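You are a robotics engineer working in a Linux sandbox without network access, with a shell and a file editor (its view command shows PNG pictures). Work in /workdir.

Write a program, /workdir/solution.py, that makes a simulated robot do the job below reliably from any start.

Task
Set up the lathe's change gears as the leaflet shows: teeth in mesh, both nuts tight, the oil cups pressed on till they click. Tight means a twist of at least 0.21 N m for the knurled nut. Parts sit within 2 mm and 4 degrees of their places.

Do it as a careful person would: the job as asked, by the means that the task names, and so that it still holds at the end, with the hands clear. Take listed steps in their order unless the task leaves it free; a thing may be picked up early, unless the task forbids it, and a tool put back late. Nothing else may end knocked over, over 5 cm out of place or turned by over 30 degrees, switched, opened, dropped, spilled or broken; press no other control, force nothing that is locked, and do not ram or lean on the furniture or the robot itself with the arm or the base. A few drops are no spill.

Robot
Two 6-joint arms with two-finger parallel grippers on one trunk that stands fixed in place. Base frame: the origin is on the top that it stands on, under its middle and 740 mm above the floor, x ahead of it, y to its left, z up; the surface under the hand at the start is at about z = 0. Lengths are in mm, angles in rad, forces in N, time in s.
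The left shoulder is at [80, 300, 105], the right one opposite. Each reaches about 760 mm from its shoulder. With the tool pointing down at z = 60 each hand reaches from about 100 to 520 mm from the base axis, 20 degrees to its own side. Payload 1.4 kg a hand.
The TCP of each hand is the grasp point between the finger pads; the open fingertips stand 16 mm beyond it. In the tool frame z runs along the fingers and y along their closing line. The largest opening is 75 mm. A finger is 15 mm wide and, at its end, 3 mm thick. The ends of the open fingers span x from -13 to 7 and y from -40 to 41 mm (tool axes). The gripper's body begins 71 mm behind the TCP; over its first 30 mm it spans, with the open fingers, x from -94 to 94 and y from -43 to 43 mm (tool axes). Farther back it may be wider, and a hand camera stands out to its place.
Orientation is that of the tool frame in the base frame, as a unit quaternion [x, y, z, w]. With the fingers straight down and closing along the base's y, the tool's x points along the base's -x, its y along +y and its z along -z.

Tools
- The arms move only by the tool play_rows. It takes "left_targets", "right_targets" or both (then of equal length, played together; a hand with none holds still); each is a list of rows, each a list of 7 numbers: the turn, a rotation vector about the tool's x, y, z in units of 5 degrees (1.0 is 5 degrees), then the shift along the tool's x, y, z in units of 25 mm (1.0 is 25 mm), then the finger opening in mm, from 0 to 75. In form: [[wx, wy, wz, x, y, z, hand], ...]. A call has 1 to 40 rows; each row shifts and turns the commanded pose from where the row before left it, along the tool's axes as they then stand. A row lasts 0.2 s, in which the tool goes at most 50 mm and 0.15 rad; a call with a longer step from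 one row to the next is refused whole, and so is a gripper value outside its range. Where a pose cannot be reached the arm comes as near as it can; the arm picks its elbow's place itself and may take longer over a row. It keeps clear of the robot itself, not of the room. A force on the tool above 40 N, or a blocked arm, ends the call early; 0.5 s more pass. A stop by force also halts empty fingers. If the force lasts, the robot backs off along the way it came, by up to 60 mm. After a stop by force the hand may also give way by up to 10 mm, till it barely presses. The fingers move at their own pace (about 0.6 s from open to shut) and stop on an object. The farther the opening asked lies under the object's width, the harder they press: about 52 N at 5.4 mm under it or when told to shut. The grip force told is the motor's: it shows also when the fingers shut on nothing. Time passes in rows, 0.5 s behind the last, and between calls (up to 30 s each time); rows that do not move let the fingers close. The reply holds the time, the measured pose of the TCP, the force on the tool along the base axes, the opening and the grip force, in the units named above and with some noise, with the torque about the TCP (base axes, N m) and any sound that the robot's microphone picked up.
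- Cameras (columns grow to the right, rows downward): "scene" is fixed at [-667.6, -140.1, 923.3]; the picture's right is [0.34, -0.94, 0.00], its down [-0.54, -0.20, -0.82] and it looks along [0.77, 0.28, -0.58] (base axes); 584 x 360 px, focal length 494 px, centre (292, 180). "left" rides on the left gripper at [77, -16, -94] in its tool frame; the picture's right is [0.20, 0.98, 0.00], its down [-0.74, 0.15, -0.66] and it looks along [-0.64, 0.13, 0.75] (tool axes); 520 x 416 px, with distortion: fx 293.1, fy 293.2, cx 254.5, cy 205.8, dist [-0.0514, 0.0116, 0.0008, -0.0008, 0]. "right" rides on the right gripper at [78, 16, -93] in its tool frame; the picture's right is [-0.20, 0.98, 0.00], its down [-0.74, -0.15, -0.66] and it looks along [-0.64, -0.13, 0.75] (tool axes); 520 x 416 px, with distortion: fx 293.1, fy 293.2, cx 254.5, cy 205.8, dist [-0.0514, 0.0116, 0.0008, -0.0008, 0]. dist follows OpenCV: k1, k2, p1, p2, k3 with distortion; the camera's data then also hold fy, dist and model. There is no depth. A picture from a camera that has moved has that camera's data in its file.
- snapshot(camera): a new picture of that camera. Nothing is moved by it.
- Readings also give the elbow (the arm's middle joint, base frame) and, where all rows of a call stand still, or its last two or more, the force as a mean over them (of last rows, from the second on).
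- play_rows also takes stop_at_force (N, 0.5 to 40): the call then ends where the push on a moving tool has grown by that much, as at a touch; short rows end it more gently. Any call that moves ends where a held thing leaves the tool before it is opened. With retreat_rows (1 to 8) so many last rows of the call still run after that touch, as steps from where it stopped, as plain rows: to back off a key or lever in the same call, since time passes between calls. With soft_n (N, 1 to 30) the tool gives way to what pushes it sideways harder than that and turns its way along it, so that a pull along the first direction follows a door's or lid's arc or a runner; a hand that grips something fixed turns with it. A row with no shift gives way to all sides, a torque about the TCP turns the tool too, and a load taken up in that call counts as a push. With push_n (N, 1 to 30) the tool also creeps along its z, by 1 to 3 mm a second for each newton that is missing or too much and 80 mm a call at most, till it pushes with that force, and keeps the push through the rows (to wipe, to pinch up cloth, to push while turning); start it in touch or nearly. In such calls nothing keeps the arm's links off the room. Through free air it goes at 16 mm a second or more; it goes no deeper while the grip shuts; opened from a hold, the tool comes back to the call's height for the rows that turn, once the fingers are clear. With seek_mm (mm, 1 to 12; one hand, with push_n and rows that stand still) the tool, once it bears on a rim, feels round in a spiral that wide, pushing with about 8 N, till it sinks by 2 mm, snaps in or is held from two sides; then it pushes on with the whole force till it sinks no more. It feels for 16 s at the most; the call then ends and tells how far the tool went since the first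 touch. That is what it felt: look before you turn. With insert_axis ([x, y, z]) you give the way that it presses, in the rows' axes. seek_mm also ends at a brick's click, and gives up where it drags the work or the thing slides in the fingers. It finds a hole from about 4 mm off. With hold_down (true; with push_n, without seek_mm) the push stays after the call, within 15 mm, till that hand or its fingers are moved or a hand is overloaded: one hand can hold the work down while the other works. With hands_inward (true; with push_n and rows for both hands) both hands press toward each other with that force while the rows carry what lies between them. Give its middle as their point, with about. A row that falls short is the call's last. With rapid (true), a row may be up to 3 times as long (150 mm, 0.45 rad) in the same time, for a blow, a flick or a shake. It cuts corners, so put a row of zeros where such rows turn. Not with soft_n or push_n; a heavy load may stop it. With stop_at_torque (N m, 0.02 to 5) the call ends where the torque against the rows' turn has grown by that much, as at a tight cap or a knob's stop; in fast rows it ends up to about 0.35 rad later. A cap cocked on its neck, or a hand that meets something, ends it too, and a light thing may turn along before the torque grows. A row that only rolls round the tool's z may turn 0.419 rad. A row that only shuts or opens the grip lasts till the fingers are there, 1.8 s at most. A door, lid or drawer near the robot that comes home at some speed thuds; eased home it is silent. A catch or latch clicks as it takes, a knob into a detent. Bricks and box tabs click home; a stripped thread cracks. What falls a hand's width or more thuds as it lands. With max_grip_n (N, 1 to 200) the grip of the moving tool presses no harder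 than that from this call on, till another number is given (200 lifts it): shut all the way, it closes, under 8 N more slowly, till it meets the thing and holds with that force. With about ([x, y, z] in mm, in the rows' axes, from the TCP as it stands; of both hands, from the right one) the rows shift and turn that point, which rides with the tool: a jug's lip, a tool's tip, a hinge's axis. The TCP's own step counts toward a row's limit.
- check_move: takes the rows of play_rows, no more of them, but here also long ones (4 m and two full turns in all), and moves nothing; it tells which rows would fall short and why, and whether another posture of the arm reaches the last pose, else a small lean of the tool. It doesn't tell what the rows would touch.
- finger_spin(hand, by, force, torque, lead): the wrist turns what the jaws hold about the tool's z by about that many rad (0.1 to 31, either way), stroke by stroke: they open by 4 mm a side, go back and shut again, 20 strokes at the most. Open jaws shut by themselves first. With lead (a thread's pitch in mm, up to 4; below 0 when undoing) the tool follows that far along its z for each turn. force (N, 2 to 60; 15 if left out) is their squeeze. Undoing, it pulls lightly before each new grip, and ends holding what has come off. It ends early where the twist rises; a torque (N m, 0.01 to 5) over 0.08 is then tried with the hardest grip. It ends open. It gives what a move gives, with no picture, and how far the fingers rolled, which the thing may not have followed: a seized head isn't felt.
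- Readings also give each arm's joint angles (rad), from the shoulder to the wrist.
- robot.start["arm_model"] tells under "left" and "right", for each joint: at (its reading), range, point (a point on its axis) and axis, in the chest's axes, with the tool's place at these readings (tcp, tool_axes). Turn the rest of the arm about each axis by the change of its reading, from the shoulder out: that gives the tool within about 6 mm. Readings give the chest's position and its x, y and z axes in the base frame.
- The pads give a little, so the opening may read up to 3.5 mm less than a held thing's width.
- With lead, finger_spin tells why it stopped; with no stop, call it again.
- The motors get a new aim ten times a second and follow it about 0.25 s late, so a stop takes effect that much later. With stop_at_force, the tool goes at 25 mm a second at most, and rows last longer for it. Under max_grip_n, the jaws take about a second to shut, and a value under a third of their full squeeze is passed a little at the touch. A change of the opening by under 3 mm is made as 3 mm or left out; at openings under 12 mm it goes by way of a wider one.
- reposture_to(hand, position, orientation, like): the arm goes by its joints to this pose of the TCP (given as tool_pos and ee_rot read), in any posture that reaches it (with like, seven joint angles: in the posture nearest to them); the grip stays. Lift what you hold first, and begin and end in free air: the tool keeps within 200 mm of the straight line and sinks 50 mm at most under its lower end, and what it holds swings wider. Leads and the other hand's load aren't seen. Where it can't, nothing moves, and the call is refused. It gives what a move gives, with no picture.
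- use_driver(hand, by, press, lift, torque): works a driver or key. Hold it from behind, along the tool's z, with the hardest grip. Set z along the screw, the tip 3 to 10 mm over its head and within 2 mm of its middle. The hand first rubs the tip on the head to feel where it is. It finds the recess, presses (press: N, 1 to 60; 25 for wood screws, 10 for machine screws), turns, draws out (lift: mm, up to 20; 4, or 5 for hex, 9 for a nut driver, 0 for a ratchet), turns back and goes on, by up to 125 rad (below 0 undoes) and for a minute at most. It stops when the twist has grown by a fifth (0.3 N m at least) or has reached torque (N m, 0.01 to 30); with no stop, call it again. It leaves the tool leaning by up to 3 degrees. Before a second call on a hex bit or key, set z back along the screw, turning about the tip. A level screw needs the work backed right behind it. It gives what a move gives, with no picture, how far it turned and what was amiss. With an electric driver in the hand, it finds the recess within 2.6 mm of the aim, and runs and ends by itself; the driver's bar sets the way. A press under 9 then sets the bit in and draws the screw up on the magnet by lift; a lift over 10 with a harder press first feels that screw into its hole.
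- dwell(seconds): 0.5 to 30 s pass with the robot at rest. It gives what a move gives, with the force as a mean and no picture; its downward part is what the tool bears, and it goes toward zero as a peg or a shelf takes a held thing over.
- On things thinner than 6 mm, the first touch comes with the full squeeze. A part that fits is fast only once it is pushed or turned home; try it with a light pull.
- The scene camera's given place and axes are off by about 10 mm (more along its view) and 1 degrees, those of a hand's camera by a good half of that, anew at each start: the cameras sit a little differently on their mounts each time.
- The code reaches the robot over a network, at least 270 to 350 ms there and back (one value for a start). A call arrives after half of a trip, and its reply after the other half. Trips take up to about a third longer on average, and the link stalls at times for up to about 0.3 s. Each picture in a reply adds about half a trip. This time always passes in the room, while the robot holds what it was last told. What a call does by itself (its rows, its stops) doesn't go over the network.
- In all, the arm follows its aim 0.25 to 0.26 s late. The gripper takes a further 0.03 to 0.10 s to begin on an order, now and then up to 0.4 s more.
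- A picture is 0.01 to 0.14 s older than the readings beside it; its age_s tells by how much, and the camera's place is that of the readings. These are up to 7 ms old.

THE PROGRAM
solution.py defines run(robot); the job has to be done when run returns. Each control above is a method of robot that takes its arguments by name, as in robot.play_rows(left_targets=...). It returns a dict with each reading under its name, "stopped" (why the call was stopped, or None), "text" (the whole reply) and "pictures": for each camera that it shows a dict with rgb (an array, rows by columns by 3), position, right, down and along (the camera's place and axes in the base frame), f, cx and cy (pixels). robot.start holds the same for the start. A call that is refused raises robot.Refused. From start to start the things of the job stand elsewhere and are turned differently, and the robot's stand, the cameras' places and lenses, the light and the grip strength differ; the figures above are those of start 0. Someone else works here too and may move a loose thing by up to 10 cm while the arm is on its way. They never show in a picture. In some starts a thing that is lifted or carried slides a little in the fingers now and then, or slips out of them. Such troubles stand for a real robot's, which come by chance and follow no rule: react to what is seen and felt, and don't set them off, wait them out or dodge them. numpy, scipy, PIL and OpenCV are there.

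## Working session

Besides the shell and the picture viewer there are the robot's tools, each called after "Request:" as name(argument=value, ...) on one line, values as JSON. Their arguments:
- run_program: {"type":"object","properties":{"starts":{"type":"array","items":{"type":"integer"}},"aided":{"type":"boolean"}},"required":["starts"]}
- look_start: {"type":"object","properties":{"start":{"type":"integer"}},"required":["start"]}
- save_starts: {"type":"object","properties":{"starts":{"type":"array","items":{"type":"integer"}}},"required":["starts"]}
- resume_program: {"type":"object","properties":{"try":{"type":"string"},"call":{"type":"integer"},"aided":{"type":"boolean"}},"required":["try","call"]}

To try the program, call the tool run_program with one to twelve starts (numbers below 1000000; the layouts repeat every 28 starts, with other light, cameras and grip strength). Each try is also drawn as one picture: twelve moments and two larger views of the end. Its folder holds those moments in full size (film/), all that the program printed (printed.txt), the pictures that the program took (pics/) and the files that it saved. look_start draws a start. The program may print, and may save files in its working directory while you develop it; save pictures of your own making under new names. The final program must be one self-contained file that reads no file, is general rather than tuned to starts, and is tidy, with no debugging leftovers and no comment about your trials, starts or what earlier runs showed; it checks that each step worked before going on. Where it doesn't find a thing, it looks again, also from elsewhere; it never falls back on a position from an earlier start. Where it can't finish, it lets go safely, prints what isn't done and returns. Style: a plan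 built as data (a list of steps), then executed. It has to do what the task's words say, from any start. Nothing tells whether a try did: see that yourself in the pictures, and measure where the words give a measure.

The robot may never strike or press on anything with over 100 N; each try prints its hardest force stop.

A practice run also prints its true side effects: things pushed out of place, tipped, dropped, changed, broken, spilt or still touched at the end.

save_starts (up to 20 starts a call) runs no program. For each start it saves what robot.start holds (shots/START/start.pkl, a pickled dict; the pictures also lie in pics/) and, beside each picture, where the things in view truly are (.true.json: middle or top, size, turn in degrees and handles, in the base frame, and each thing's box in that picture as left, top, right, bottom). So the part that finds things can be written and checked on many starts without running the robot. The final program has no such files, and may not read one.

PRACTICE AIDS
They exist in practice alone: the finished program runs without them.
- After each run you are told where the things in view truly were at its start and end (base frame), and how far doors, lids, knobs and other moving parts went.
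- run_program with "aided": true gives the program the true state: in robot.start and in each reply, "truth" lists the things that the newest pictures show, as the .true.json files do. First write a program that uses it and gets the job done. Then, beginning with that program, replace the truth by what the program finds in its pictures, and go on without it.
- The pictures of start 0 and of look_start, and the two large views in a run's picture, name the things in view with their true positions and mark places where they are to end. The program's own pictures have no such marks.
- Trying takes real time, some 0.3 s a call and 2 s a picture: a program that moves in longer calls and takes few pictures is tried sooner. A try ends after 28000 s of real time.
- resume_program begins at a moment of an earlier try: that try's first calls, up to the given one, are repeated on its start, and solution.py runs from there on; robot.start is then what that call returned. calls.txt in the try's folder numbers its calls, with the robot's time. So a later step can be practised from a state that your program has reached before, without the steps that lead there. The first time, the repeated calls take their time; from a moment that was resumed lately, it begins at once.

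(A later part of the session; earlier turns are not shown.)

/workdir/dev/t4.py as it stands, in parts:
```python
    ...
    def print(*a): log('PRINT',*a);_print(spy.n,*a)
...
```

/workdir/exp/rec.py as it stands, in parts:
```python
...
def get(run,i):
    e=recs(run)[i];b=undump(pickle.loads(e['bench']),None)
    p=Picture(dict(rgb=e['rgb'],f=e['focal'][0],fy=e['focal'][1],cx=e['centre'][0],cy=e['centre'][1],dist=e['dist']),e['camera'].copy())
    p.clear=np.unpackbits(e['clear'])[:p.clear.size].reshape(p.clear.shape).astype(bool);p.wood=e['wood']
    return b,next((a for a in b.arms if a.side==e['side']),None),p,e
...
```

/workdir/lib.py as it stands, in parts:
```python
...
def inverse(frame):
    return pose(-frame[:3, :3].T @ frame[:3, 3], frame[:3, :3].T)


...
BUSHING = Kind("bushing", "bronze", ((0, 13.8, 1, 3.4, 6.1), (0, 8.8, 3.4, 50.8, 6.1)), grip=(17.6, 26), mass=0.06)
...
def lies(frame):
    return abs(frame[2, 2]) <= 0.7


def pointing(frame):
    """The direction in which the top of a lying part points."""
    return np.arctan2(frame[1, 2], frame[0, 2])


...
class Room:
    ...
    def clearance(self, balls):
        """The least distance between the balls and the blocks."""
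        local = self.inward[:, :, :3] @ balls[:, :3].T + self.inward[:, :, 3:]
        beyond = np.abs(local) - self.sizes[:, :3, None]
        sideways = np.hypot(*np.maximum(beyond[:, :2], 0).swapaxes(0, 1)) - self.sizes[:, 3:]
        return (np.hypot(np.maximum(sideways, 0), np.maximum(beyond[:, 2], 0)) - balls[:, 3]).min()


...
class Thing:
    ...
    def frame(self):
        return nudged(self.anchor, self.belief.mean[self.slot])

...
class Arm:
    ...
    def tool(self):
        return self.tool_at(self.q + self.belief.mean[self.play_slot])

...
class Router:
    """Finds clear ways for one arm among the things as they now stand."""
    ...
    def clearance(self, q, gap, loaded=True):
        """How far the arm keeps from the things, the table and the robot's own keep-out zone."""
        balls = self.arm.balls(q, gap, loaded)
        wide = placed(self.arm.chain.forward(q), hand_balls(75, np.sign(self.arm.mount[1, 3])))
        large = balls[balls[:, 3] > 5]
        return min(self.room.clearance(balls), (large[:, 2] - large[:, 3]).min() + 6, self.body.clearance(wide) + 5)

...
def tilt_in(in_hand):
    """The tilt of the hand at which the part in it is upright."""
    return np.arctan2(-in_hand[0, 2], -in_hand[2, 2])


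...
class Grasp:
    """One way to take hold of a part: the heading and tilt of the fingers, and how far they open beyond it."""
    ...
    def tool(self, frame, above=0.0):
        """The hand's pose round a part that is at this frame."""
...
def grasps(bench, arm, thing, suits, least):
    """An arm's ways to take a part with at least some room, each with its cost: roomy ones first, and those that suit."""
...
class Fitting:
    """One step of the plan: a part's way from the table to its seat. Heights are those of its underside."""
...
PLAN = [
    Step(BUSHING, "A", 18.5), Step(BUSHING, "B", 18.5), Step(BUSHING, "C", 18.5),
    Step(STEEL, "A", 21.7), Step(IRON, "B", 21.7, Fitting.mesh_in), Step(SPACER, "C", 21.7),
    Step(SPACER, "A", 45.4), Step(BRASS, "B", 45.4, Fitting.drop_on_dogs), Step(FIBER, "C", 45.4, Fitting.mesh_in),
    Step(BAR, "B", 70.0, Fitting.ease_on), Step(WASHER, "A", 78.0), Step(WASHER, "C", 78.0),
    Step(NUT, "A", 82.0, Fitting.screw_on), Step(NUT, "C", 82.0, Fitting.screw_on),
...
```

```bash
cd /workdir && cat dev/drop.py dev/t4.py && cat lg.sh && cat exp/rec.py && sed -n 1,200p dev/common.py
```

```text
def dropping(steps):
    def mode(spy):
        rng=np.random.default_rng(int(abs(spy.start['left_tool_pos'][0])*10));lu=Fitting.line_up;left=set(steps)
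        def line_up(f):
            b,arm,k=f.bench,f.arm,len(f.bench.fitted)
            if k not in left: return lu(f)
            left.discard(k);router=Router(b,arm);P=free_places(b,f.kind,25,430);P=[p for p in P if np.linalg.norm(p-b.plate.frame[:3,3])<260]
            for i in rng.permutation(len(P)):
                if router.travel([shifted(putting(arm,P[i],arm.bearing(P[i]),.22),UP*110)],margin=0): break
            end=nudged(arm.tool,np.r_[direction(rng.uniform(0,6.3))*.4,direction(arm.bearing(P[i])+rng.choice([-1.57,1.57]))*30])
            arm.go([arm.reach(end)]);arm.play([],then_open=60);spy.dwell(seconds=1.5)
            log('FORCED DROP',[(t['centre'],t['tilt']) for t in truth() if NAMES.get(t['name']) is f.kind])
            raise Failure('forced drop')
        Fitting.line_up=line_up
        del PLAN[DEVSTEPS:];_run(spy)
    return mode
def recoveries(kinds):
    def mode(spy):
        rng=np.random.default_rng(int(abs(spy.start['left_tool_pos'][0])*10));b=Bench(spy,[s.kind for s in PLAN]);survey(b);arm=b.main
        cand=Bench.candidates;hidden=[]
        for kind in kinds:
            f=Fitting(b,[s for s in PLAN if s.kind is kind][0]);log('=====',kind.name)
            try:
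                Bench.candidates=cand;fetch(b,kind,f.suits)
                router=Router(b,arm);P=free_places(b,kind,15,430);P=[p for p in P if np.linalg.norm(p-b.plate.frame[:3,3])<260]
                for i in rng.permutation(len(P)):
                    if router.travel([shifted(putting(arm,P[i],arm.bearing(P[i]),.22),UP*110)],margin=0): break
                end=nudged(arm.tool,np.r_[direction(rng.uniform(0,6.3))*.45,direction(arm.bearing(P[i])+rng.choice([-1.57,1.57]))*20])
                if arm.within_reach(end) is not None: arm.go([arm.reach(end)])
                arm.play([],then_open=60);spy.dwell(seconds=1.5)
                print('FORCED DROP',kind.name,P[i][:2],[(np.round(t['centre']).tolist(),t['tilt']) for t in truth() if NAMES.get(t['name']) is kind])
                hidden[:]=[t.frame[:3,3] for t in cand(b,kind)]
                Bench.candidates=lambda s,k:[t for t in cand(s,k) if k is not kind or all(np.linalg.norm(t.frame[:3,3]-h)>25 for h in hidden)]
                f.withdraw()
            except Failure as e: print('fail before',e);f.withdraw();continue
            for attempt in range(3):
                try:
                    if arm.held: set_down(b,arm)
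                    fetch(b,kind,f.suits);print('RECOVERED',kind.name,[(np.round(t['centre']).tolist(),t['tilt']) for t in truth() if NAMES.get(t['name']) is kind and t['centre'][2]>kind.height/2+10]);set_down(b,arm);break
                except Failure as e: print('fail',e);b.toppled.add(kind);f.withdraw()
    return mode
import os,sys,traceback
RESUME=None;MODES={}
def which(robot):
    for n in MODES:
        st=pickle.load(open(f'/workdir/shots/{n}/start.pkl','rb'))
        if all(np.allclose(st[k],robot.start[k],atol=.35) for k in('left_tool_pos','right_tool_pos')): return n
LOGF=open('log.txt','w');SPY=[None];BENCH=[None];RECS=[];DEPTH=[0]
def now(): 
    return SPY[0].log[-1][2].get('time',0) if SPY[0].log else 0
def log(*a):
    print(f'{SPY[0].n:4d} {now():6.1f}','  '*DEPTH[0],*a,file=LOGF,flush=True)
def truth():
    for e in SPY[0].log[::-1]:
        if e[2].get('truth'): return e[2]['truth']
    return []
def near_truth(kind,frame):
    c=apply(frame,UP*kind.height/2);T=[t for t in truth() if NAMES.get(t['name']) is kind]
    if not T: return ''
    t=min(T,key=lambda t:np.linalg.norm(np.array(t['centre'])-c));return f"err {c-np.array(t['centre'])}"+(f" T{t['tilt']}" if t.get('tilt',0)>3 else '')
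def wrapf(owner,name,before=None,after=None,quiet=False):
    f=getattr(owner,name) if owner else globals()[name]
    @functools.wraps(f)
    def g(*a,**k):
        if not quiet: log(name,before(*a,**k) if before else '')
        DEPTH[0]+=not quiet
        try: r=f(*a,**k)
        except Failure as e: DEPTH[0]-=not quiet;log(name,'FAILS',e);raise
        DEPTH[0]-=not quiet
        if after: log(name,'->',after(r,*a,**k))
        return r
    if owner: setattr(owner,name,g)
    else: globals()[name]=g
    return g
def state(f): return '' if stands(f) else f"[L{pointing(f):.1f}]" if lies(f) else '[V]'
def tilt_of(t): return np.arctan2(t[2,0],-t[2,2])
def armtext(a):
    t=a.tool;r=a.reply;return f"{a.side[0]} {t[:3,3]} h{wrap(heading_of(t)-a.bearing(t[:3,3])):.2f} t{tilt_of(t):.2f} gap {a.gap:.1f} F{np.array(r[a.side+'_wrist_force'])} tz {r[a.side+'_torque'][2]:.2f}"
def fittext(f):
    p=f.place;return f"h {f.height:.1f} xy {p[:2,3]} lean {lean_of(p):.1f} yaw {yaw_of(p):.2f} push {f.arm.push}"
def held_text(a): return f"in_hand {a.in_hand[:3,3]} tilt {np.arctan2(-a.in_hand[0,2],-a.in_hand[2,2]):.3f} side {a.in_hand[1,2]:.3f}"
def patch():
    play=Arm.play
    def p(s,path,**k):
        try: play(s,path,**k)
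        finally: log('.',len(path),k or '',armtext(s),s.reply['stopped'] or '',*[l for l in s.reply['text'].splitlines() if l.startswith('heard')])
    Arm.play=p
    look=Bench.look
    def l(s,arm):
        pic=look(s,arm);RECS.append(dict(n=SPY[0].n,side=arm and arm.side,rgb=pic.rgb,camera=pic.camera.copy(),clear=np.packbits(pic.clear),wood=pic.wood,focal=pic.focal,centre=pic.centre,dist=pic.dist,truth=SPY[0].log[-1][2].get('truth'),bench=pickle.dumps(dump(s))));log('look',len(RECS)-1);return pic
    Bench.look=l
    fb=fit_best
    def fit(pic,kind,*a,**k):
        r=fb(pic,kind,*a,**k);log('fit',kind.name,f'q {r.quality:.2f} n {r.count}',r.frame[:3,3],f'lean {lean_of(r.frame):.1f}');return r
    globals()['fit_best']=fit
    wrapf(Bench,'measure_part',after=lambda r,b,a,p,t:f"{r} {t.frame[:3,3]} {near_truth(t.kind,t.frame)}",quiet=True)
    wrapf(Bench,'measure_held',after=lambda r,b,a,p:f"{r and round(r,1)} {held_text(a)} {near_truth(a.held.kind,a.tool@a.in_hand)}",quiet=True)
    wrapf(Bench,'review',after=lambda r,b,p:' '.join(f"{t.kind.name[:4]}{state(t.frame)}({t.frame[0,3]:.0f},{t.frame[1,3]:.0f}){t.trust:.1f}" for t in r),quiet=True)
    wrapf(Bench,'height_on_stud',after=lambda r,*a:r,quiet=True)
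    wrapf(Arm,'settle',after=lambda r,a,t,*k:nudge_between(t,a.tool_at(a.q))[3:],quiet=True)
    wrapf(Router,'travel',after=lambda r,*a,**k:r,quiet=True)
    for n in('survey','find_plate','practise','rest','search','fetch','lift','let_go','clear_hands','make_room'): wrapf(None,n)
    wrapf(None,'set_down',after=lambda r,b,a:f"{state(b.loose[-1].frame)} {b.loose[-1].frame[:3,3]} {near_truth(b.loose[-1].kind,b.loose[-1].frame)}")
    wr=Bench.wrong_way_round
    def w(p,f): r=wr(p,f);log('wrong_way_round',r);return r
    Bench.wrong_way_round=staticmethod(w)
    wrapf(Fitting,'move',after=lambda r,f,t,*a,**k:f"{len(t)} {fittext(f)}",quiet=True) if 0 else None
    wrapf(None,'approach',after=lambda r,*a:f"{r[1].arm.side} tilt {r[1].tilt} spare {r[1].spare} {state(r[0].frame)} {'ENDS' if r[1].endwise else ''}")
    wrapf(None,'take_hold',after=lambda r,a,*k:held_text(a))
    for n in('descend','stir','aim_anew','turn_teeth'): wrapf(Fitting,n,after=lambda r,f,*a,**k:f"{np.round(a,1)} {k or ''} {fittext(f)}",quiet=True)
    for n in('line_up','lower','tighten','take_again'): wrapf(Fitting,n,after=lambda r,f,*a,**k:f"{r} {fittext(f)}")
    wrapf(Fitting,'inspect',after=lambda r,f:f"{f.found_at} seat {f.seat} {near_truth(f.kind,f.axis@upright(0,0,f.seat))}")
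    co=Fitting.carry_out
    def c(f):
        pickle.dump(dump(f.bench),open(f'ck_{SPY[0].n}.pkl','wb'));log('=====',f.kind.name,f.step.stud,f'real {time.time()-T0:.0f} cpu {time.process_time():.0f}');co(f)
    Fitting.carry_out=c
    def pr(*a): log('PRINT',*a);__builtins__['print'](SPY[0].n,*a) if isinstance(__builtins__,dict) else __builtins__.print(SPY[0].n,*a)
    return pr
_print=print
def log(*a):
    _print(f'{SPY[0].n:4d} {now():6.1f}','  '*DEPTH[0],*a,file=LOGF,flush=True)
_run=run;T0=time.time()
def run(robot):
    global print,survey,Bench
    globals()['CAP']=DEVCAP
    SPY[0]=spy=Spy(robot,RESUME[1] if RESUME else 0);patch()
    def print(*a): log('PRINT',*a);_print(spy.n,*a)
    try:
        if RESUME:
            b=undump(pickle.load(open(f'/workdir/runs/{RESUME[0]}/ck_{RESUME[1]}.pkl','rb')),spy);to_do=PLAN[len(b.fitted):][:DEVSTEPS]
            try:
                for s in to_do: Fitting(b,s).carry_out()
            except Failure as e: print('Giving up',e)
            clear_hands(b)
        elif which(robot) in MODES: MODES[which(robot)](spy)
        else:
            del PLAN[DEVSTEPS:];_run(spy)
    except SystemExit as e: print('exit',e)
    except Exception: print(traceback.format_exc())
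    finally:
        log('end',f'real {time.time()-T0:.0f} cpu {time.process_time():.0f}');pickle.dump(RECS,open('recs.pkl','wb'));pickle.dump(spy.log,open('calls.pkl','wb'))
#!/bin/bash
# lg.sh run from to [all]
if [ -z "$4" ]; then F='  \. \|travel ->\|  lift\|search\|fit gear plate\|review ->'; else F='XXXX'; fi
awk -v a=$2 -v b=$3 '$1>=a && $1<=b' runs/$1/log.txt | grep -v "$F" | sed -E 's/^ *([0-9]+) +[0-9.]+ +/\1 /; s/ +/ /g; s/\[ /[/g' | cut -c1-${W:-140}
import sys;sys.path.insert(0,'/workdir')
import lib
from lib import *
exec(open('/workdir/dev/common.py').read())
_R={}
def recs(run):
    if run not in _R: _R[run]=pickle.load(open(f'/workdir/runs/{run}/recs.pkl','rb'))
    return _R[run]
def get(run,i):
    e=recs(run)[i];b=undump(pickle.loads(e['bench']),None)
    p=Picture(dict(rgb=e['rgb'],f=e['focal'][0],fy=e['focal'][1],cx=e['centre'][0],cy=e['centre'][1],dist=e['dist']),e['camera'].copy())
    p.clear=np.unpackbits(e['clear'])[:p.clear.size].reshape(p.clear.shape).astype(bool);p.wood=e['wood']
    return b,next((a for a in b.arms if a.side==e['side']),None),p,e
def tr(e,kind,near):
    T=[t for t in e['truth'] or [] if NAMES.get(t['name']) is kind]
    return min(T,key=lambda t:np.linalg.norm(np.array(t['centre'])-near),default=None)
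if __name__=='__main__':
    ims=[]
    for a in sys.argv[2:]:
        run,i=a.split(':');b,arm,p,e=get(run,int(i))
        ims.append(overlay(p,[s for s in b.shapes() if s[0] not in(MAST,LEAFLET)]+b.carried() if sys.argv[1]=='o' else [],sc=1.25,text=a))
    sheet(ims,'/workdir/view/r.png',min(len(ims),2 if len(ims)<5 else 3))
import pickle,time
np.set_printoptions(suppress=True,precision=1,linewidth=200)
NAMES={'gear plate':PLATE,'flanged bushing':BUSHING,'small steel gear':STEEL,'large iron gear':IRON,'small brass gear':BRASS,'large fiber gear':FIBER,'spacer':SPACER,'tie bar':BAR,'thick washer':WASHER,'knurled nut':NUT,'oil cup':CUP}
def overlay(pic,items,sc=2,teeth=True,crop=None,text=''):
    im=cv2.resize(pic.rgb[:,:,::-1],None,fx=sc,fy=sc,interpolation=cv2.INTER_CUBIC)
    for kind,fr in items:
        P,D=outline(kind,apply(inverse(fr),pic.eye),teeth);P=apply(fr,P);ok=pic.shows(P)&~hides(kind,fr,P,pic.eye,-.1)
        for k2,f2 in items:
            if f2 is not fr: ok&=~hides(k2,f2,P,pic.eye,.3)
        for u in pic.project(P[ok]): cv2.circle(im,tuple(np.round((u+.5)*sc-.5).astype(int).tolist()),1,(0,255,0),-1)
    if crop is not None:
        u=np.clip(np.round(pic.project(crop[0])[0]*sc).astype(int),crop[1],np.array(im.shape[1::-1])-crop[1]);im=im[u[1]-crop[1]:u[1]+crop[1],u[0]-crop[1]:u[0]+crop[1]]
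    im=np.ascontiguousarray(im[::-1,::-1]);cv2.putText(im,text,(4,16),0,.5,(0,255,255),1);return im
def sheet(ims,path,cols):
    ims=list(ims)+[ims[0]*0]*(-len(ims)%cols);cv2.imwrite(path,np.vstack([np.hstack(ims[k:k+cols]) for k in range(0,len(ims),cols)]))
CAP=200
class Spy:
    def __init__(s,robot,n=0): s.r=robot;s.n=n;s.last=n+CAP;s.start=robot.start;s.Refused=robot.Refused;s.log=[]
    def __getattr__(s,name):
        def f(**k):
            if s.n>=s.last: raise SystemExit('call cap')
            s.n+=1;r=getattr(s.r,name)(**k)
            s.log.append((name,k,{a:({c:{x:y for x,y in p.items() if x!='rgb'} for c,p in b.items()} if a=='pictures' else b) for a,b in r.items()}));return r
        return f
def dump(o):
    def conv(x,seen):
        if id(x) in seen: return seen[id(x)]
        if isinstance(x,Spy): return ('@robot',)
        if isinstance(x,Kind): return ('@kind',x.name if x.name!='x' else 'oil cup')
        if type(x).__name__ in globals() and hasattr(x,'__dict__') and not isinstance(x,(Picture,Rotation)):
            d={'@class':type(x).__name__};seen[id(x)]=d;d.update({k:conv(v,seen) for k,v in x.__dict__.items()});return d
        if isinstance(x,Picture): return None
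        if isinstance(x,set): return {conv(v,seen) for v in x}
        if isinstance(x,list): return [conv(v,seen) for v in x]
        if isinstance(x,tuple): return tuple(conv(v,seen) for v in x)
        if isinstance(x,dict): return {k:conv(v,seen) for k,v in x.items() if k not in('pictures','arm_model')}
        return x
    return conv(o,{})
def undump(o,robot):
    KN={v.name:v for v in globals().values() if isinstance(v,Kind)}
    def conv(x,seen):
        if id(x) in seen: return seen[id(x)]
        if isinstance(x,tuple) and len(x) and isinstance(x[0],str) and x[0]=='@robot': return robot
        if isinstance(x,tuple) and len(x) and isinstance(x[0],str) and x[0]=='@kind': return KN[x[1]]
        if isinstance(x,dict) and '@class' in x:
            y=object.__new__(globals()[x['@class']]);seen[id(x)]=y;y.__dict__.update({k:conv(v,seen) for k,v in x.items() if k!='@class'});return y
        if isinstance(x,set): return {conv(v,seen) for v in x}
        if isinstance(x,list): return [conv(v,seen) for v in x]
        if isinstance(x,tuple): return tuple(conv(v,seen) for v in x)
        if isinstance(x,dict): return {k:conv(v,seen) for k,v in x.items()}
        return x
    return conv(o,{})
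def checkpoint(b,tag):
    pickle.dump(dump(b),open(f'ck_{b.robot.n}.pkl','wb'));print('== checkpoint',tag,b.robot.n)
def restore(robot,run,n):
    return undump(pickle.load(open(f'/workdir/runs/{run}/ck_{n}.pkl','rb')),Spy(robot,n))
```

```bash
cd /workdir && W=170 ./lg.sh 047_start0 40 75
```

```text
40 look 16
42 look 17
42 fit bushing q 0.66 n 65 [334.9 320.3 14.1] lean 95.7
42 measure_part -> True [335.1 320.3 14.1] err [-1.6 0.6 0.6] T96
42 approach -> left tilt 0.22 spare 24 [L0.0] ENDS
42 take_hold 
43 settle -> [0.8 -0.8 0.3]
45 take_hold -> in_hand [-0.9 25.3 3.4] tilt -2.922 side -0.995
46 set_down 
48 look 18
48 fit bushing q 0.66 n 56 [394.2 332.6 33.2] lean 95.5
48 fit bushing q 0.66 n 56 [394.2 332.6 33.2] lean 95.5
48 measure_held -> 0.5 in_hand [-1.3 25.2 3.6] tilt -2.923 side -0.995 err [-0.7 0.3 0.7] T96
49 settle -> [-0.8 1.1 -2.7]
50 let_go 
52 set_down -> [L-3.0] [394.4 333.4 14.1] err [-0.5 1.3 0.6] T96
52 approach 
54 look 19
54 fit bushing q 0.68 n 65 [393.3 333.4 14.1] lean 95.6
54 measure_part -> True [393.3 333.5 14.1] err [-1.5 0.8 0.6] T96
54 approach -> left tilt 0.22 spare 24 [L-3.0] ENDS
54 take_hold 
57 settle -> [-0.1 0.6 -0.2]
59 take_hold -> in_hand [-0.9 25.3 3.4] tilt -2.922 side -0.995
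60 set_down 
62 look 20
62 fit bushing q 0.28 n 54 [374.5 441.3 34.3] lean 96.2
62 fit bushing q 0.46 n 56 [375.8 440.1 29. ] lean 96.0
62 measure_held -> 5.7 in_hand [-1. 25.6 9.1] tilt -2.932 side -0.995 err [-0.4 0.1 -0.6] T91
64 settle -> [0.7 -0. -0.1]
65 let_go 
67 set_down -> [L-2.7] [371.8 439.7 14.1] err [-0.6 0.8 0.6] T96
67 approach 
69 look 21
71 look 22
73 look 23
75 look 24
```

```bash
cd /workdir && python exp/rec.py o 047_start0:19 047_start0:21 047_start0:22 047_start0:23 && cat > /tmp/a.py <<'E'
import sys;sys.path.insert(0,'/workdir/exp')
from rec import *
b,arm,p,e=get('047_start0',19)
th=[t for t in b.loose if t.kind is BUSHING and lies(t.frame)][0]
f=Fitting(b,PLAN[0])
print(th.frame[:3,3],pointing(th.frame),th.tried)
for c,g in grasps(b,b.main,th,f.suits,1.0)[:12]: print(round(c,2),round(g.heading,2),g.tilt,g.spare,g.endwise,round(g.clearance(Router(b,b.main,but=th,alone=True),th.frame),1),round(tilt_in(inverse(g.tool(th.frame))@th.frame),2))
for t in (0.6,0.7,0.8,0.87,0.94,1.0):
    g=Grasp(b.main,BUSHING,pointing(th.frame)+np.pi,t,24,True)
    print(t,g.clearance(Router(b,b.main,but=th,alone=True),th.frame),tilt_in(inverse(g.tool(th.frame))@th.frame))
print([(t.kind.name,np.round(t.frame[:2,3]),round(t.trust,1)) for t in b.loose])
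E
python /tmp/a.py
```

```text
[394.4 333.4  14.1] -2.9762828969778017 []
7.75 -1.41 0.22 24 True 10.5 -2.92
8.11 -1.41 0.1 24 True 11.7 -3.04
8.14 -1.41 0.35 24 True 8.7 -2.79
8.56 -1.41 -0.05 24 True 12.6 3.09
8.59 -1.41 0.22 14 True 10.5 -2.92
8.95 -1.41 0.1 14 True 11.7 -3.04
8.98 -1.41 0.35 14 True 8.7 -2.79
9.09 -1.41 0.47 24 True 7.0 -2.67
9.4 -1.41 -0.05 14 True 12.6 3.09
9.93 -1.41 0.47 14 True 7.0 -2.67
10.57 -1.41 0.6 24 True 5.2 -2.54
11.41 -1.41 0.6 14 True 5.2 -2.54
0.6 -3.1665215136342657 -1.0692215236452904
0.7 -3.35 -0.9692215236452904
0.8 -3.5769646045757337 -0.8692215236452903
0.87 -4.25 -0.7992215236452904
0.94 -12.16117825313519 -0.7292215236452905
1.0 -20.696059374803287 -0.6692215236452904
[('fiber gear', array([600., 273.]), 1.5), ('bushing', array([500., 296.]), 1.5), ('washer', array([387.,  37.]), 1.5), ('oil cup', array([340., 353.]), np.float64(0.5)), ('bushing', array([396., 498.]), 1.5), ('steel gear', array([571., 536.]), 1.5), ('washer', array([597., 579.]), np.float64(0.4)), ('knurled nut', array([410., 220.]), np.float64(0.3)), ('knurled nut', array([365., 182.]), np.float64(1.1)), ('brass gear', array([539., 370.]), 1.5), ('washer', array([606., 559.]), np.float64(0.6)), ('oil cup', array([587., 444.]), 1.5), ('washer', array([346.,  -9.]), 1.5), ('knurled nut', array([252., 247.]), 1.5), ('tie bar', array([478., 118.]), 1.5), ('knurled nut', array([318., 141.]), np.float64(0.9)), ('oil cup', array([123., 188.]), np.float64(1.4)), ('spacer', array([ 369., -163.]), np.float64(1.3)), ('spacer', array([265.,  21.]), 1.5), ('iron gear', array([181.,  79.]), np.float64(1.3)), ('knurled nut', array([ 351., -102.]), np.float64(0.9)), ('bushing', array([394., 333.]), np.float64(1.2))]
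```

View /workdir/view/r.png

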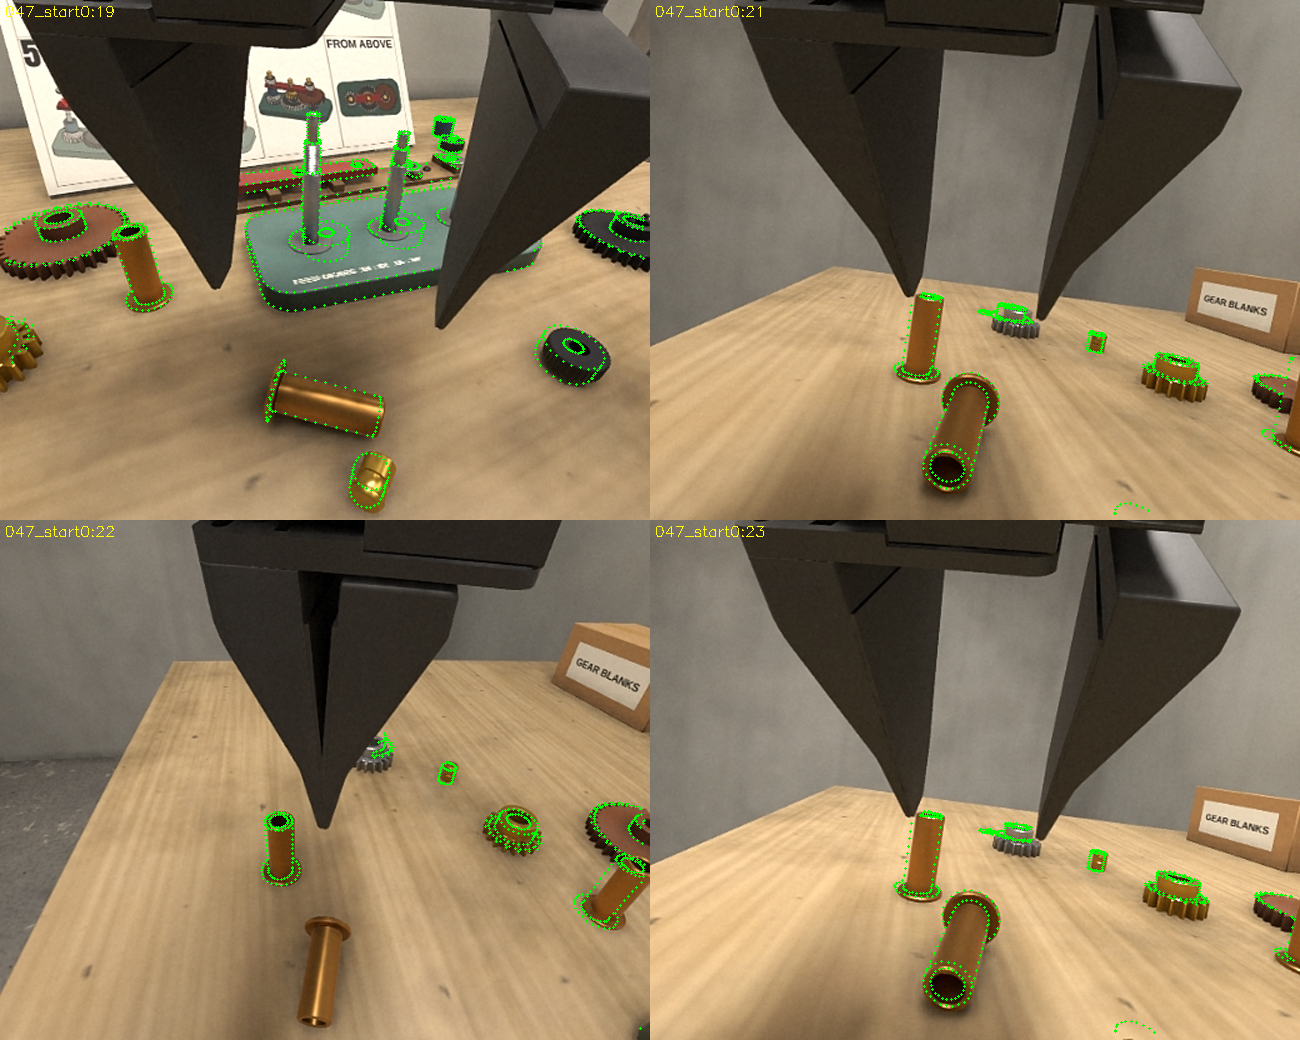

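```bash
cd /workdir && for s in 0 4 8 9 13 20 24 27; do echo "== $s"; grep -E "PRINT|=====" runs/047_start$s/log.txt | sed -E 's/^ *([0-9]+) +[0-9.]+ +/\1 /; s/ +/ /g' | cut -c1-150; done
```

```text
== 0
25 ===== bushing
34 PRINT FORCED DROP bushing [309.9 249.3] [([504.0, 295.0, 26.0], 0), ([362.0, 320.0, 11.0], 96)]
97 PRINT fail the part could not be seen well from close by
131 PRINT fail the part could not be seen well from close by
165 PRINT fail the part could not be seen well from close by
167 ===== oil cup
176 PRINT FORCED DROP oil cup [310.1 329.6] [([124.0, 187.0, 9.0], 0), ([310.0, 296.0, 9.0], 0)]
186 PRINT RECOVERED oil cup []
192 ===== spacer
204 PRINT FORCED DROP spacer [350.1 309.6] [([184.0, 13.0, 12.0], 0), ([282.0, 307.0, 14.0], 90)]
253 PRINT fail the part could not be seen well from close by
287 PRINT fail the part could not be seen well from close by
321 PRINT fail the part could not be seen well from close by
323 ===== oil cup
330 PRINT exit call cap
== 4
25 ===== oil cup
34 PRINT FORCED DROP oil cup [457.9 372.9] [([310.0, 323.0, 9.0], 0)]
45 PRINT RECOVERED oil cup [([484.0, 246.0, 37.0], 0)]
51 ===== bushing
57 PRINT fail before stopped in row 3 (left hand): the held thing left the tool; the commanded pose is now the measured one
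59 ===== oil cup
68 PRINT FORCED DROP oil cup [277.9 372.7] [([266.0, 366.0, 7.0], 88)]
105 PRINT RECOVERED oil cup [([316.0, 494.0, 34.0], 2)]
111 ===== washer
121 PRINT FORCED DROP washer [157.9 112.8] [([320.0, 26.0, 17.0], 0), ([184.0, 105.0, 2.0], 180)]
134 PRINT RECOVERED washer [([320.0, 26.0, 17.0], 0), ([184.0, 105.0, 28.0], 180)]
== 8
29 ===== spacer
39 PRINT FORCED DROP spacer [260.1 183.8] [([287.0, -136.0, 12.0], 0), ([199.0, 134.0, 14.0], 90)]
86 PRINT RECOVERED spacer [([263.0, 47.0, 38.0], 0)]
93 ===== oil cup
102 PRINT FORCED DROP oil cup [220.6 23.9] [([172.0, 140.0, 9.0], 0), ([226.0, 3.0, 7.0], 88)]
136 PRINT RECOVERED oil cup [([190.0, 4.0, 36.0], 1)]
142 ===== bushing
152 PRINT FORCED DROP bushing [180.1 3.9] [([204.0, 57.0, 12.0], 96), ([468.0, 408.0, 26.0], 0), ([607.0, 451.0, 26.0], 0)]
197 PRINT fail the part could not be seen well from close by
231 PRINT fail the part could not be seen well from close by
265 PRINT fail the part could not be seen well from close by
267 ===== oil cup
276 PRINT FORCED DROP oil cup [220. 103.9] [([172.0, 140.0, 9.0], 0), ([262.0, 47.0, 9.0], 0)]
310 PRINT RECOVERED oil cup []
== 9
27 ===== oil cup
39 PRINT FORCED DROP oil cup [ 319.2 -286.7] [([320.0, -396.0, 9.0], 0), ([130.0, -16.0, 9.0], 0)]
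115 PRINT RECOVERED oil cup []
121 ===== bushing
131 PRINT FORCED DROP bushing [ 199.5 -127.5] [([165.0, -75.0, 26.0], 0), ([248.0, -97.0, 12.0], 96), ([88.0, 38.0, 26.0], 0)]
177 PRINT fail the part could not be seen well from close by
211 PRINT fail the part could not be seen well from close by
245 PRINT fail the part could not be seen well from close by
247 ===== washer
258 PRINT FORCED DROP washer [ 199.5 -127.4] [([178.0, -118.0, 2.0], 0), ([580.0, -215.0, 17.0], 0)]
268 PRINT RECOVERED washer [([177.0, -119.0, 26.0], 0), ([580.0, -215.0, 17.0], 0)]
274 ===== oil cup
283 PRINT FORCED DROP oil cup [ 279.7 -407.5] [([320.0, -396.0, 9.0], 0), ([266.0, -444.0, 7.0], 88)]
330 PRINT exit call cap
== 13
25 ===== bushing
34 PRINT FORCED DROP bushing [ 394.2 -286.6] [([26.0, 101.0, 26.0], 0), ([460.0, -274.0, 12.0], 96), ([154.0, 183.0, 26.0], 0)]
82 PRINT fail the part could not be seen well from close by
118 PRINT fail the part could not be seen well from close by
154 PRINT fail the part could not be seen well from close by
156 ===== oil cup
165 PRINT FORCED DROP oil cup [ 334.2 -347.2] [([97.0, 75.0, 9.0], 0), ([429.0, -337.0, 9.0], 0)]
203 PRINT RECOVERED oil cup []
209 ===== spacer
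218 PRINT FORCED DROP spacer [ 314. -247.1] [([447.0, -234.0, 12.0], 0), ([322.0, -263.0, 120.0], 24)]
228 PRINT RECOVERED spacer [([382.0, -220.0, 53.0], 180)]
234 ===== knurled nut
244 PRINT FORCED DROP knurled nut [ 474.1 -327. ] [([288.0, -353.0, 7.0], 0), ([470.0, -349.0, 123.0], 25)]
254 PRINT RECOVERED knurled nut [([477.0, -306.0, 34.0], 179)]
== 20
25 ===== bushing
34 PRINT FORCED DROP bushing [138.4 537.9] [([429.0, 519.0, 26.0], 0), ([534.0, 376.0, 26.0], 0), ([158.0, 439.0, -728.0], 96)]
119 PRINT fail no bushing was found
183 PRINT fail no bushing was found
249 PRINT fail no bushing was found
249 ===== oil cup
260 PRINT FORCED DROP oil cup [337.5 98. ] [([395.0, 342.0, 9.0], 0), ([146.0, 195.0, 9.0], 0), ([342.0, 97.0, 9.0], 0)]
269 PRINT RECOVERED oil cup [([342.0, 97.0, 35.0], 2)]
275 ===== oil cup
285 PRINT FORCED DROP oil cup [457.5 378. ] [([532.0, 407.0, 7.0], 88), ([146.0, 195.0, 9.0], 0), ([358.0, 417.0, 9.0], 0)]
330 PRINT exit call cap
== 24
25 ===== oil cup
36 PRINT FORCED DROP oil cup [298.4 367.4] [([198.0, 306.0, 9.0], 0)]
97 PRINT RECOVERED oil cup []
103 ===== oil cup
112 PRINT FORCED DROP oil cup [138.4 7.5] [([181.0, 11.0, 9.0], 179)]
152 PRINT RECOVERED oil cup [([181.0, 5.0, 36.0], 2)]
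158 ===== bushing
167 PRINT FORCED DROP bushing [118.3 47.6] [([560.0, 339.0, 26.0], 0), ([127.0, -86.0, 12.0], 96), ([329.0, 472.0, 26.0], 0)]
203 PRINT fail the part could not be seen well from close by
237 PRINT fail the part could not be seen well from close by
271 PRINT fail the part could not be seen well from close by
273 ===== spacer
284 PRINT FORCED DROP spacer [478.4 247.6] [([611.0, 343.0, 12.0], 0), ([242.0, 248.0, 12.0], 0)]
299 PRINT RECOVERED spacer [([611.0, 342.0, 36.0], 0)]
== 27
29 ===== bushing
55 PRINT FORCED DROP bushing [267.4 61.9] [([345.0, 465.0, 26.0], 0), ([441.0, 497.0, 26.0], 0), ([290.0, -3.0, 12.0], 96)]
112 PRINT fail the part could not be seen well from close by
146 PRINT fail the part could not be seen well from close by
180 PRINT fail the part could not be seen well from close by
182 ===== spacer
191 PRINT FORCED DROP spacer [327.4 401.3] [([144.0, 39.0, 12.0], 0), ([336.0, 402.0, 12.0], 0)]
201 PRINT RECOVERED spacer [([334.0, 401.0, 36.0], 1)]
207 ===== oil cup
218 PRINT FORCED DROP oil cup [327.3 301.3] [([425.0, 319.0, 9.0], 0), ([609.0, 438.0, 9.0], 0)]
290 PRINT fail the part could not be seen well from close by
315 PRINT RECOVERED oil cup []
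321 ===== oil cup
330 PRINT exit call cap
```

```bash
cd /workdir && W=150 ./lg.sh 047_start0 196 235 a | grep -v '^[0-9]* \. ' | grep -v travel; echo; W=150 ./lg.sh 047_start27 215 260 a | grep -v '^[0-9]* \. ' | grep -v "travel\|gear plate"
```

```text
196 look 73
196 fit gear plate q 0.00 n 0 [370. 169.7 -0. ] lean 0.1
196 review -> spac(369,-166)1.5
196 fit spacer q 0.95 n 77 [366.8 -162.8 2.8] lean 0.4
196 measure_part -> True [366.8 -162. 0. ] err [-4.2 -0. -0.1]
196 approach -> left tilt 0.47 spare 24 
196 take_hold 
199 settle -> [0. 0.2 -0.9]
200 take_hold -> in_hand [10.6 -0. 29. ] tilt 0.469 side 0.001
200 lift 
204 PRINT FORCED DROP spacer [350.1 309.6] [([184.0, 13.0, 12.0], 0), ([282.0, 307.0, 14.0], 90)]
204 let_go 
205 lift 
206 fetch 
206 approach 
206 search 
208 look 74
208 fit gear plate q 0.83 n 227 [370.6 169.2 0.3] lean 0.1
208 review -> oil (389,329)1.5 fibe(601,271)1.5 oil [L-1.7](340,361)1.5 bush(393,497)1.5 bush[L-2.6](371,440)1.5 stee(566,527)1.5 bush(497,294)1.5 knu
210 look 75
210 fit gear plate q 0.76 n 112 [370.4 169.9 -0.4] lean 0.2
210 review -> bras(539,371)1.5 bush(497,294)1.5 fibe(601,273)1.5 oil [L-1.7](340,361)1.5 oil (389,329)1.5 spac[L-3.0](292,309)0.6 bush[L-2.6](371,439)
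212 look 76
212 fit gear plate q 0.82 n 56 [370.3 170.5 -0.1] lean 0.1
212 review -> oil (389,329)1.5 spac[L-3.0](291,309)1.4 oil [L-1.7](340,361)1.5 knur(251,246)1.5 bras(533,368)1.5 bush(497,294)1.5 oil (530,299)0.2
212 fit spacer q 0.87 n 77 [291.8 308.9 13.8] lean 89.9
212 measure_part -> True [291.8 308.9 13.8] err [-1.9 0.3 -0.2] T90
212 approach -> left tilt 0.22 spare 24 [L-3.0] 
212 take_hold 
214 settle -> [0.6 -1. 0.5]
216 take_hold -> in_hand [-17.5 0. 7.3] tilt -1.350 side 0.000
216 lift 
217 set_down 
219 look 77
219 fit gear plate q 0.90 n 31 [369.8 170.2 -0.2] lean 0.1
219 review -> spac(183,12)1.3 wash(386,34)1.5 knur(356,-103)1.5
219 fit spacer q 0.83 n 59 [272.9 18.7 31.5] lean 89.4
219 fit spacer q 0.83 n 59 [272.9 18.7 31.5] lean 89.4
219 measure_held -> 0.3 in_hand [-17.5 -0. 7.6] tilt -1.346 side -0.001 err [-1.2 -0.2 0.7] T90
220 settle -> [-0.6 1.1 -1.9]
221 let_go 
222 lift 
223 set_down -> [L1.9] [272.3 21.1 13.8] err [1.1 2.1 -0.2] T90
223 approach 
223 search 
225 look 78
225 fit gear plate q 0.71 n 31 [369.8 170.9 -0.3] lean 0.2
225 fit gear plate q 0.68 n 31 [369.8 170.9 -0.3] lean 0.2
225 review -> wash(383,37)1.5 wash(344,-10)1.5 spac(183,13)1.5 knur(352,-100)1.5 wash(375,-137)0.3 wash(551,-300)0.2
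225 search 
227 look 79
227 fit gear plate q 0.85 n 137 [369.6 169.4 -0.1] lean 0.1
227 review -> wash(344,-10)1.5 wash(383,37)1.5 spac[L1.9](269,18)0.7 knur(351,-101)1.5 tie (473,110)1.5
229 look 80
229 fit gear plate q 0.71 n 31 [369.1 170.5 -0.7] lean 0.3
229 fit gear plate q 0.71 n 31 [369.1 170.5 -0.7] lean 0.3
229 review -> wash(382,37)1.5 wash(340,-10)1.5 knur(349,-98)1.5 spac(180,9)1.5 wash(373,-133)0.4
229 search 
231 look 81
231 fit gear plate q 0.83 n 129 [369.7 169.4 -0. ] lean 0.1
231 review -> wash(340,-10)1.5 spac[L1.9](269,19)0.7 wash(382,37)1.5 tie (475,113)1.5 knur(354,-101)1.5
233 look 82
233 fit gear plate q 0.71 n 31 [369.7 170.3 -0.2] lean 0.1
233 fit gear plate q 0.71 n 31 [369.5 170.8 -0.4] lean 0.2
233 review -> wash(344,-12)1.5 wash(384,37)1.5 spac(184,17)1.5 wash(370,-133)0.8 knur(352,-101)1.5
233 search 
235 look 83
235 fit gear plate q 0.84 n 129 [370. 169.4 0.1] lean 0.0
235 review -> wash(384,37)1.5 wash(344,-12)1.5 spac[L1.9](269,19)0.7 tie (473,109)1.5 knur(355,-104)1.5

218 PRINT FORCED DROP oil cup [327.3 301.3] [([425.0, 319.0, 9.0], 0), ([609.0, 438.0, 9.0], 0)]
218 let_go 
219 lift 
220 fetch 
220 approach 
220 search 
222 look 79
222 review -> oil (421,317)1.4 oil [L2.8](412,289)0.6 knur(310,345)1.5 fibe(558,262)1.5 bush(349,465)1.5 bush[L2.7](412,367)1.5 bush(436,493)1.5 oil [
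224 look 80
224 review -> bush(341,468)1.5 oil [L2.9](414,290)1.1 bush(435,498)1.5 oil (681,364)0.2 oil (702,352)0.2
224 search 
226 look 81
226 review -> bush(341,468)1.5 oil (606,439)1.5 bush(435,498)1.5
228 look 82
228 review -> bush(435,498)1.5 bush(341,468)1.5
230 look 83
230 review -> oil (421,317)1.5 knur(310,345)1.5 oil [L2.7](413,290)1.5 bush(341,468)1.5 fibe(558,265)1.5 bush(435,498)1.5 bush[L2.7](412,367)1.5
232 look 84
232 review -> fibe(563,262)1.5 oil (606,439)1.5 oil (419,315)1.5 oil [L-2.9](631,440)0.5 bush[L2.7](411,365)1.5 oil [L2.7](412,288)1.5
232 fit oil cup q 0.51 n 51 [412.5 288.2 7.5] lean 90.1
232 wrong_way_round False
232 measure_part -> True [412.1 288.1 6.8] err [-21.1 -27.6 -2.2]
232 search 
232 approach FAILS there is no clear way to the part
232 make_room 
232 approach 
232 search 
234 look 85
234 review -> oil (616,440)1.0 oil (424,318)1.5 bush[L2.7](416,368)1.5 oil [L-2.8](640,447)0.4 oil [L-1.9](405,304)1.5
234 fit oil cup q 0.49 n 51 [403.5 305.3 6.4] lean 90.0
234 wrong_way_round False
234 measure_part -> True [403.8 305.2 6.8] err [-23.7 -22.2 -2.2]
234 search 
236 look 86
236 review -> oil (601,436)1.5
236 search 
238 look 87
238 review -> oil (613,440)1.5
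240 look 88
240 review -> oil (615,440)1.5 bush(435,498)1.5
242 look 89
242 review -> oil (618,440)1.5 fibe(570,267)1.5
244 look 90
244 review -> spac(139,38)1.5 iron(240,-33)1.5
246 look 91
246 review -> spac(268,63)1.5 wash(344,-22)1.5 iron(240,-33)1.5
248 look 92
248 review -> spac(268,63)1.5 wash(382,27)1.5 wash(344,-22)1.5 tie (472,110)1.5 iron(240,-33)1.5 knur(368,174)0.5
250 look 93
250 review -> oil (424,318)1.5 wash(383,26)1.5 wash(344,-22)1.5 oil (618,440)1.5 oil [L-1.9](404,305)1.5 fibe(556,264)1.5
252 look 94
252 review -> bush(341,468)1.5 oil (424,318)1.5 oil [L-1.9](404,305)1.5 fibe(557,266)1.5 bush(435,498)1.5 bush[L2.7](416,368)1.5 oil [L2.8](371,501)0.
254 look 95
254 review -> bush(342,463)1.5 bush(437,494)1.5
254 search 
256 look 96
256 review -> oil (618,440)1.5 bush(342,463)1.5 bush(437,494)1.5 oil [L2.0](489,507)0.4 oil (415,369)0.3
258 look 97
258 review -> oil (609,435)1.5 bush(441,494)1.5
258 search 
260 look 98
260 review -> oil (609,435)1.5 bush(441,494)1.5
```

```bash
cd /workdir && python exp/rec.py o 047_start0:78 047_start0:79 047_start27:83 047_start27:84 047_start27:85 047_start27:94
```

```text
(no output)
```

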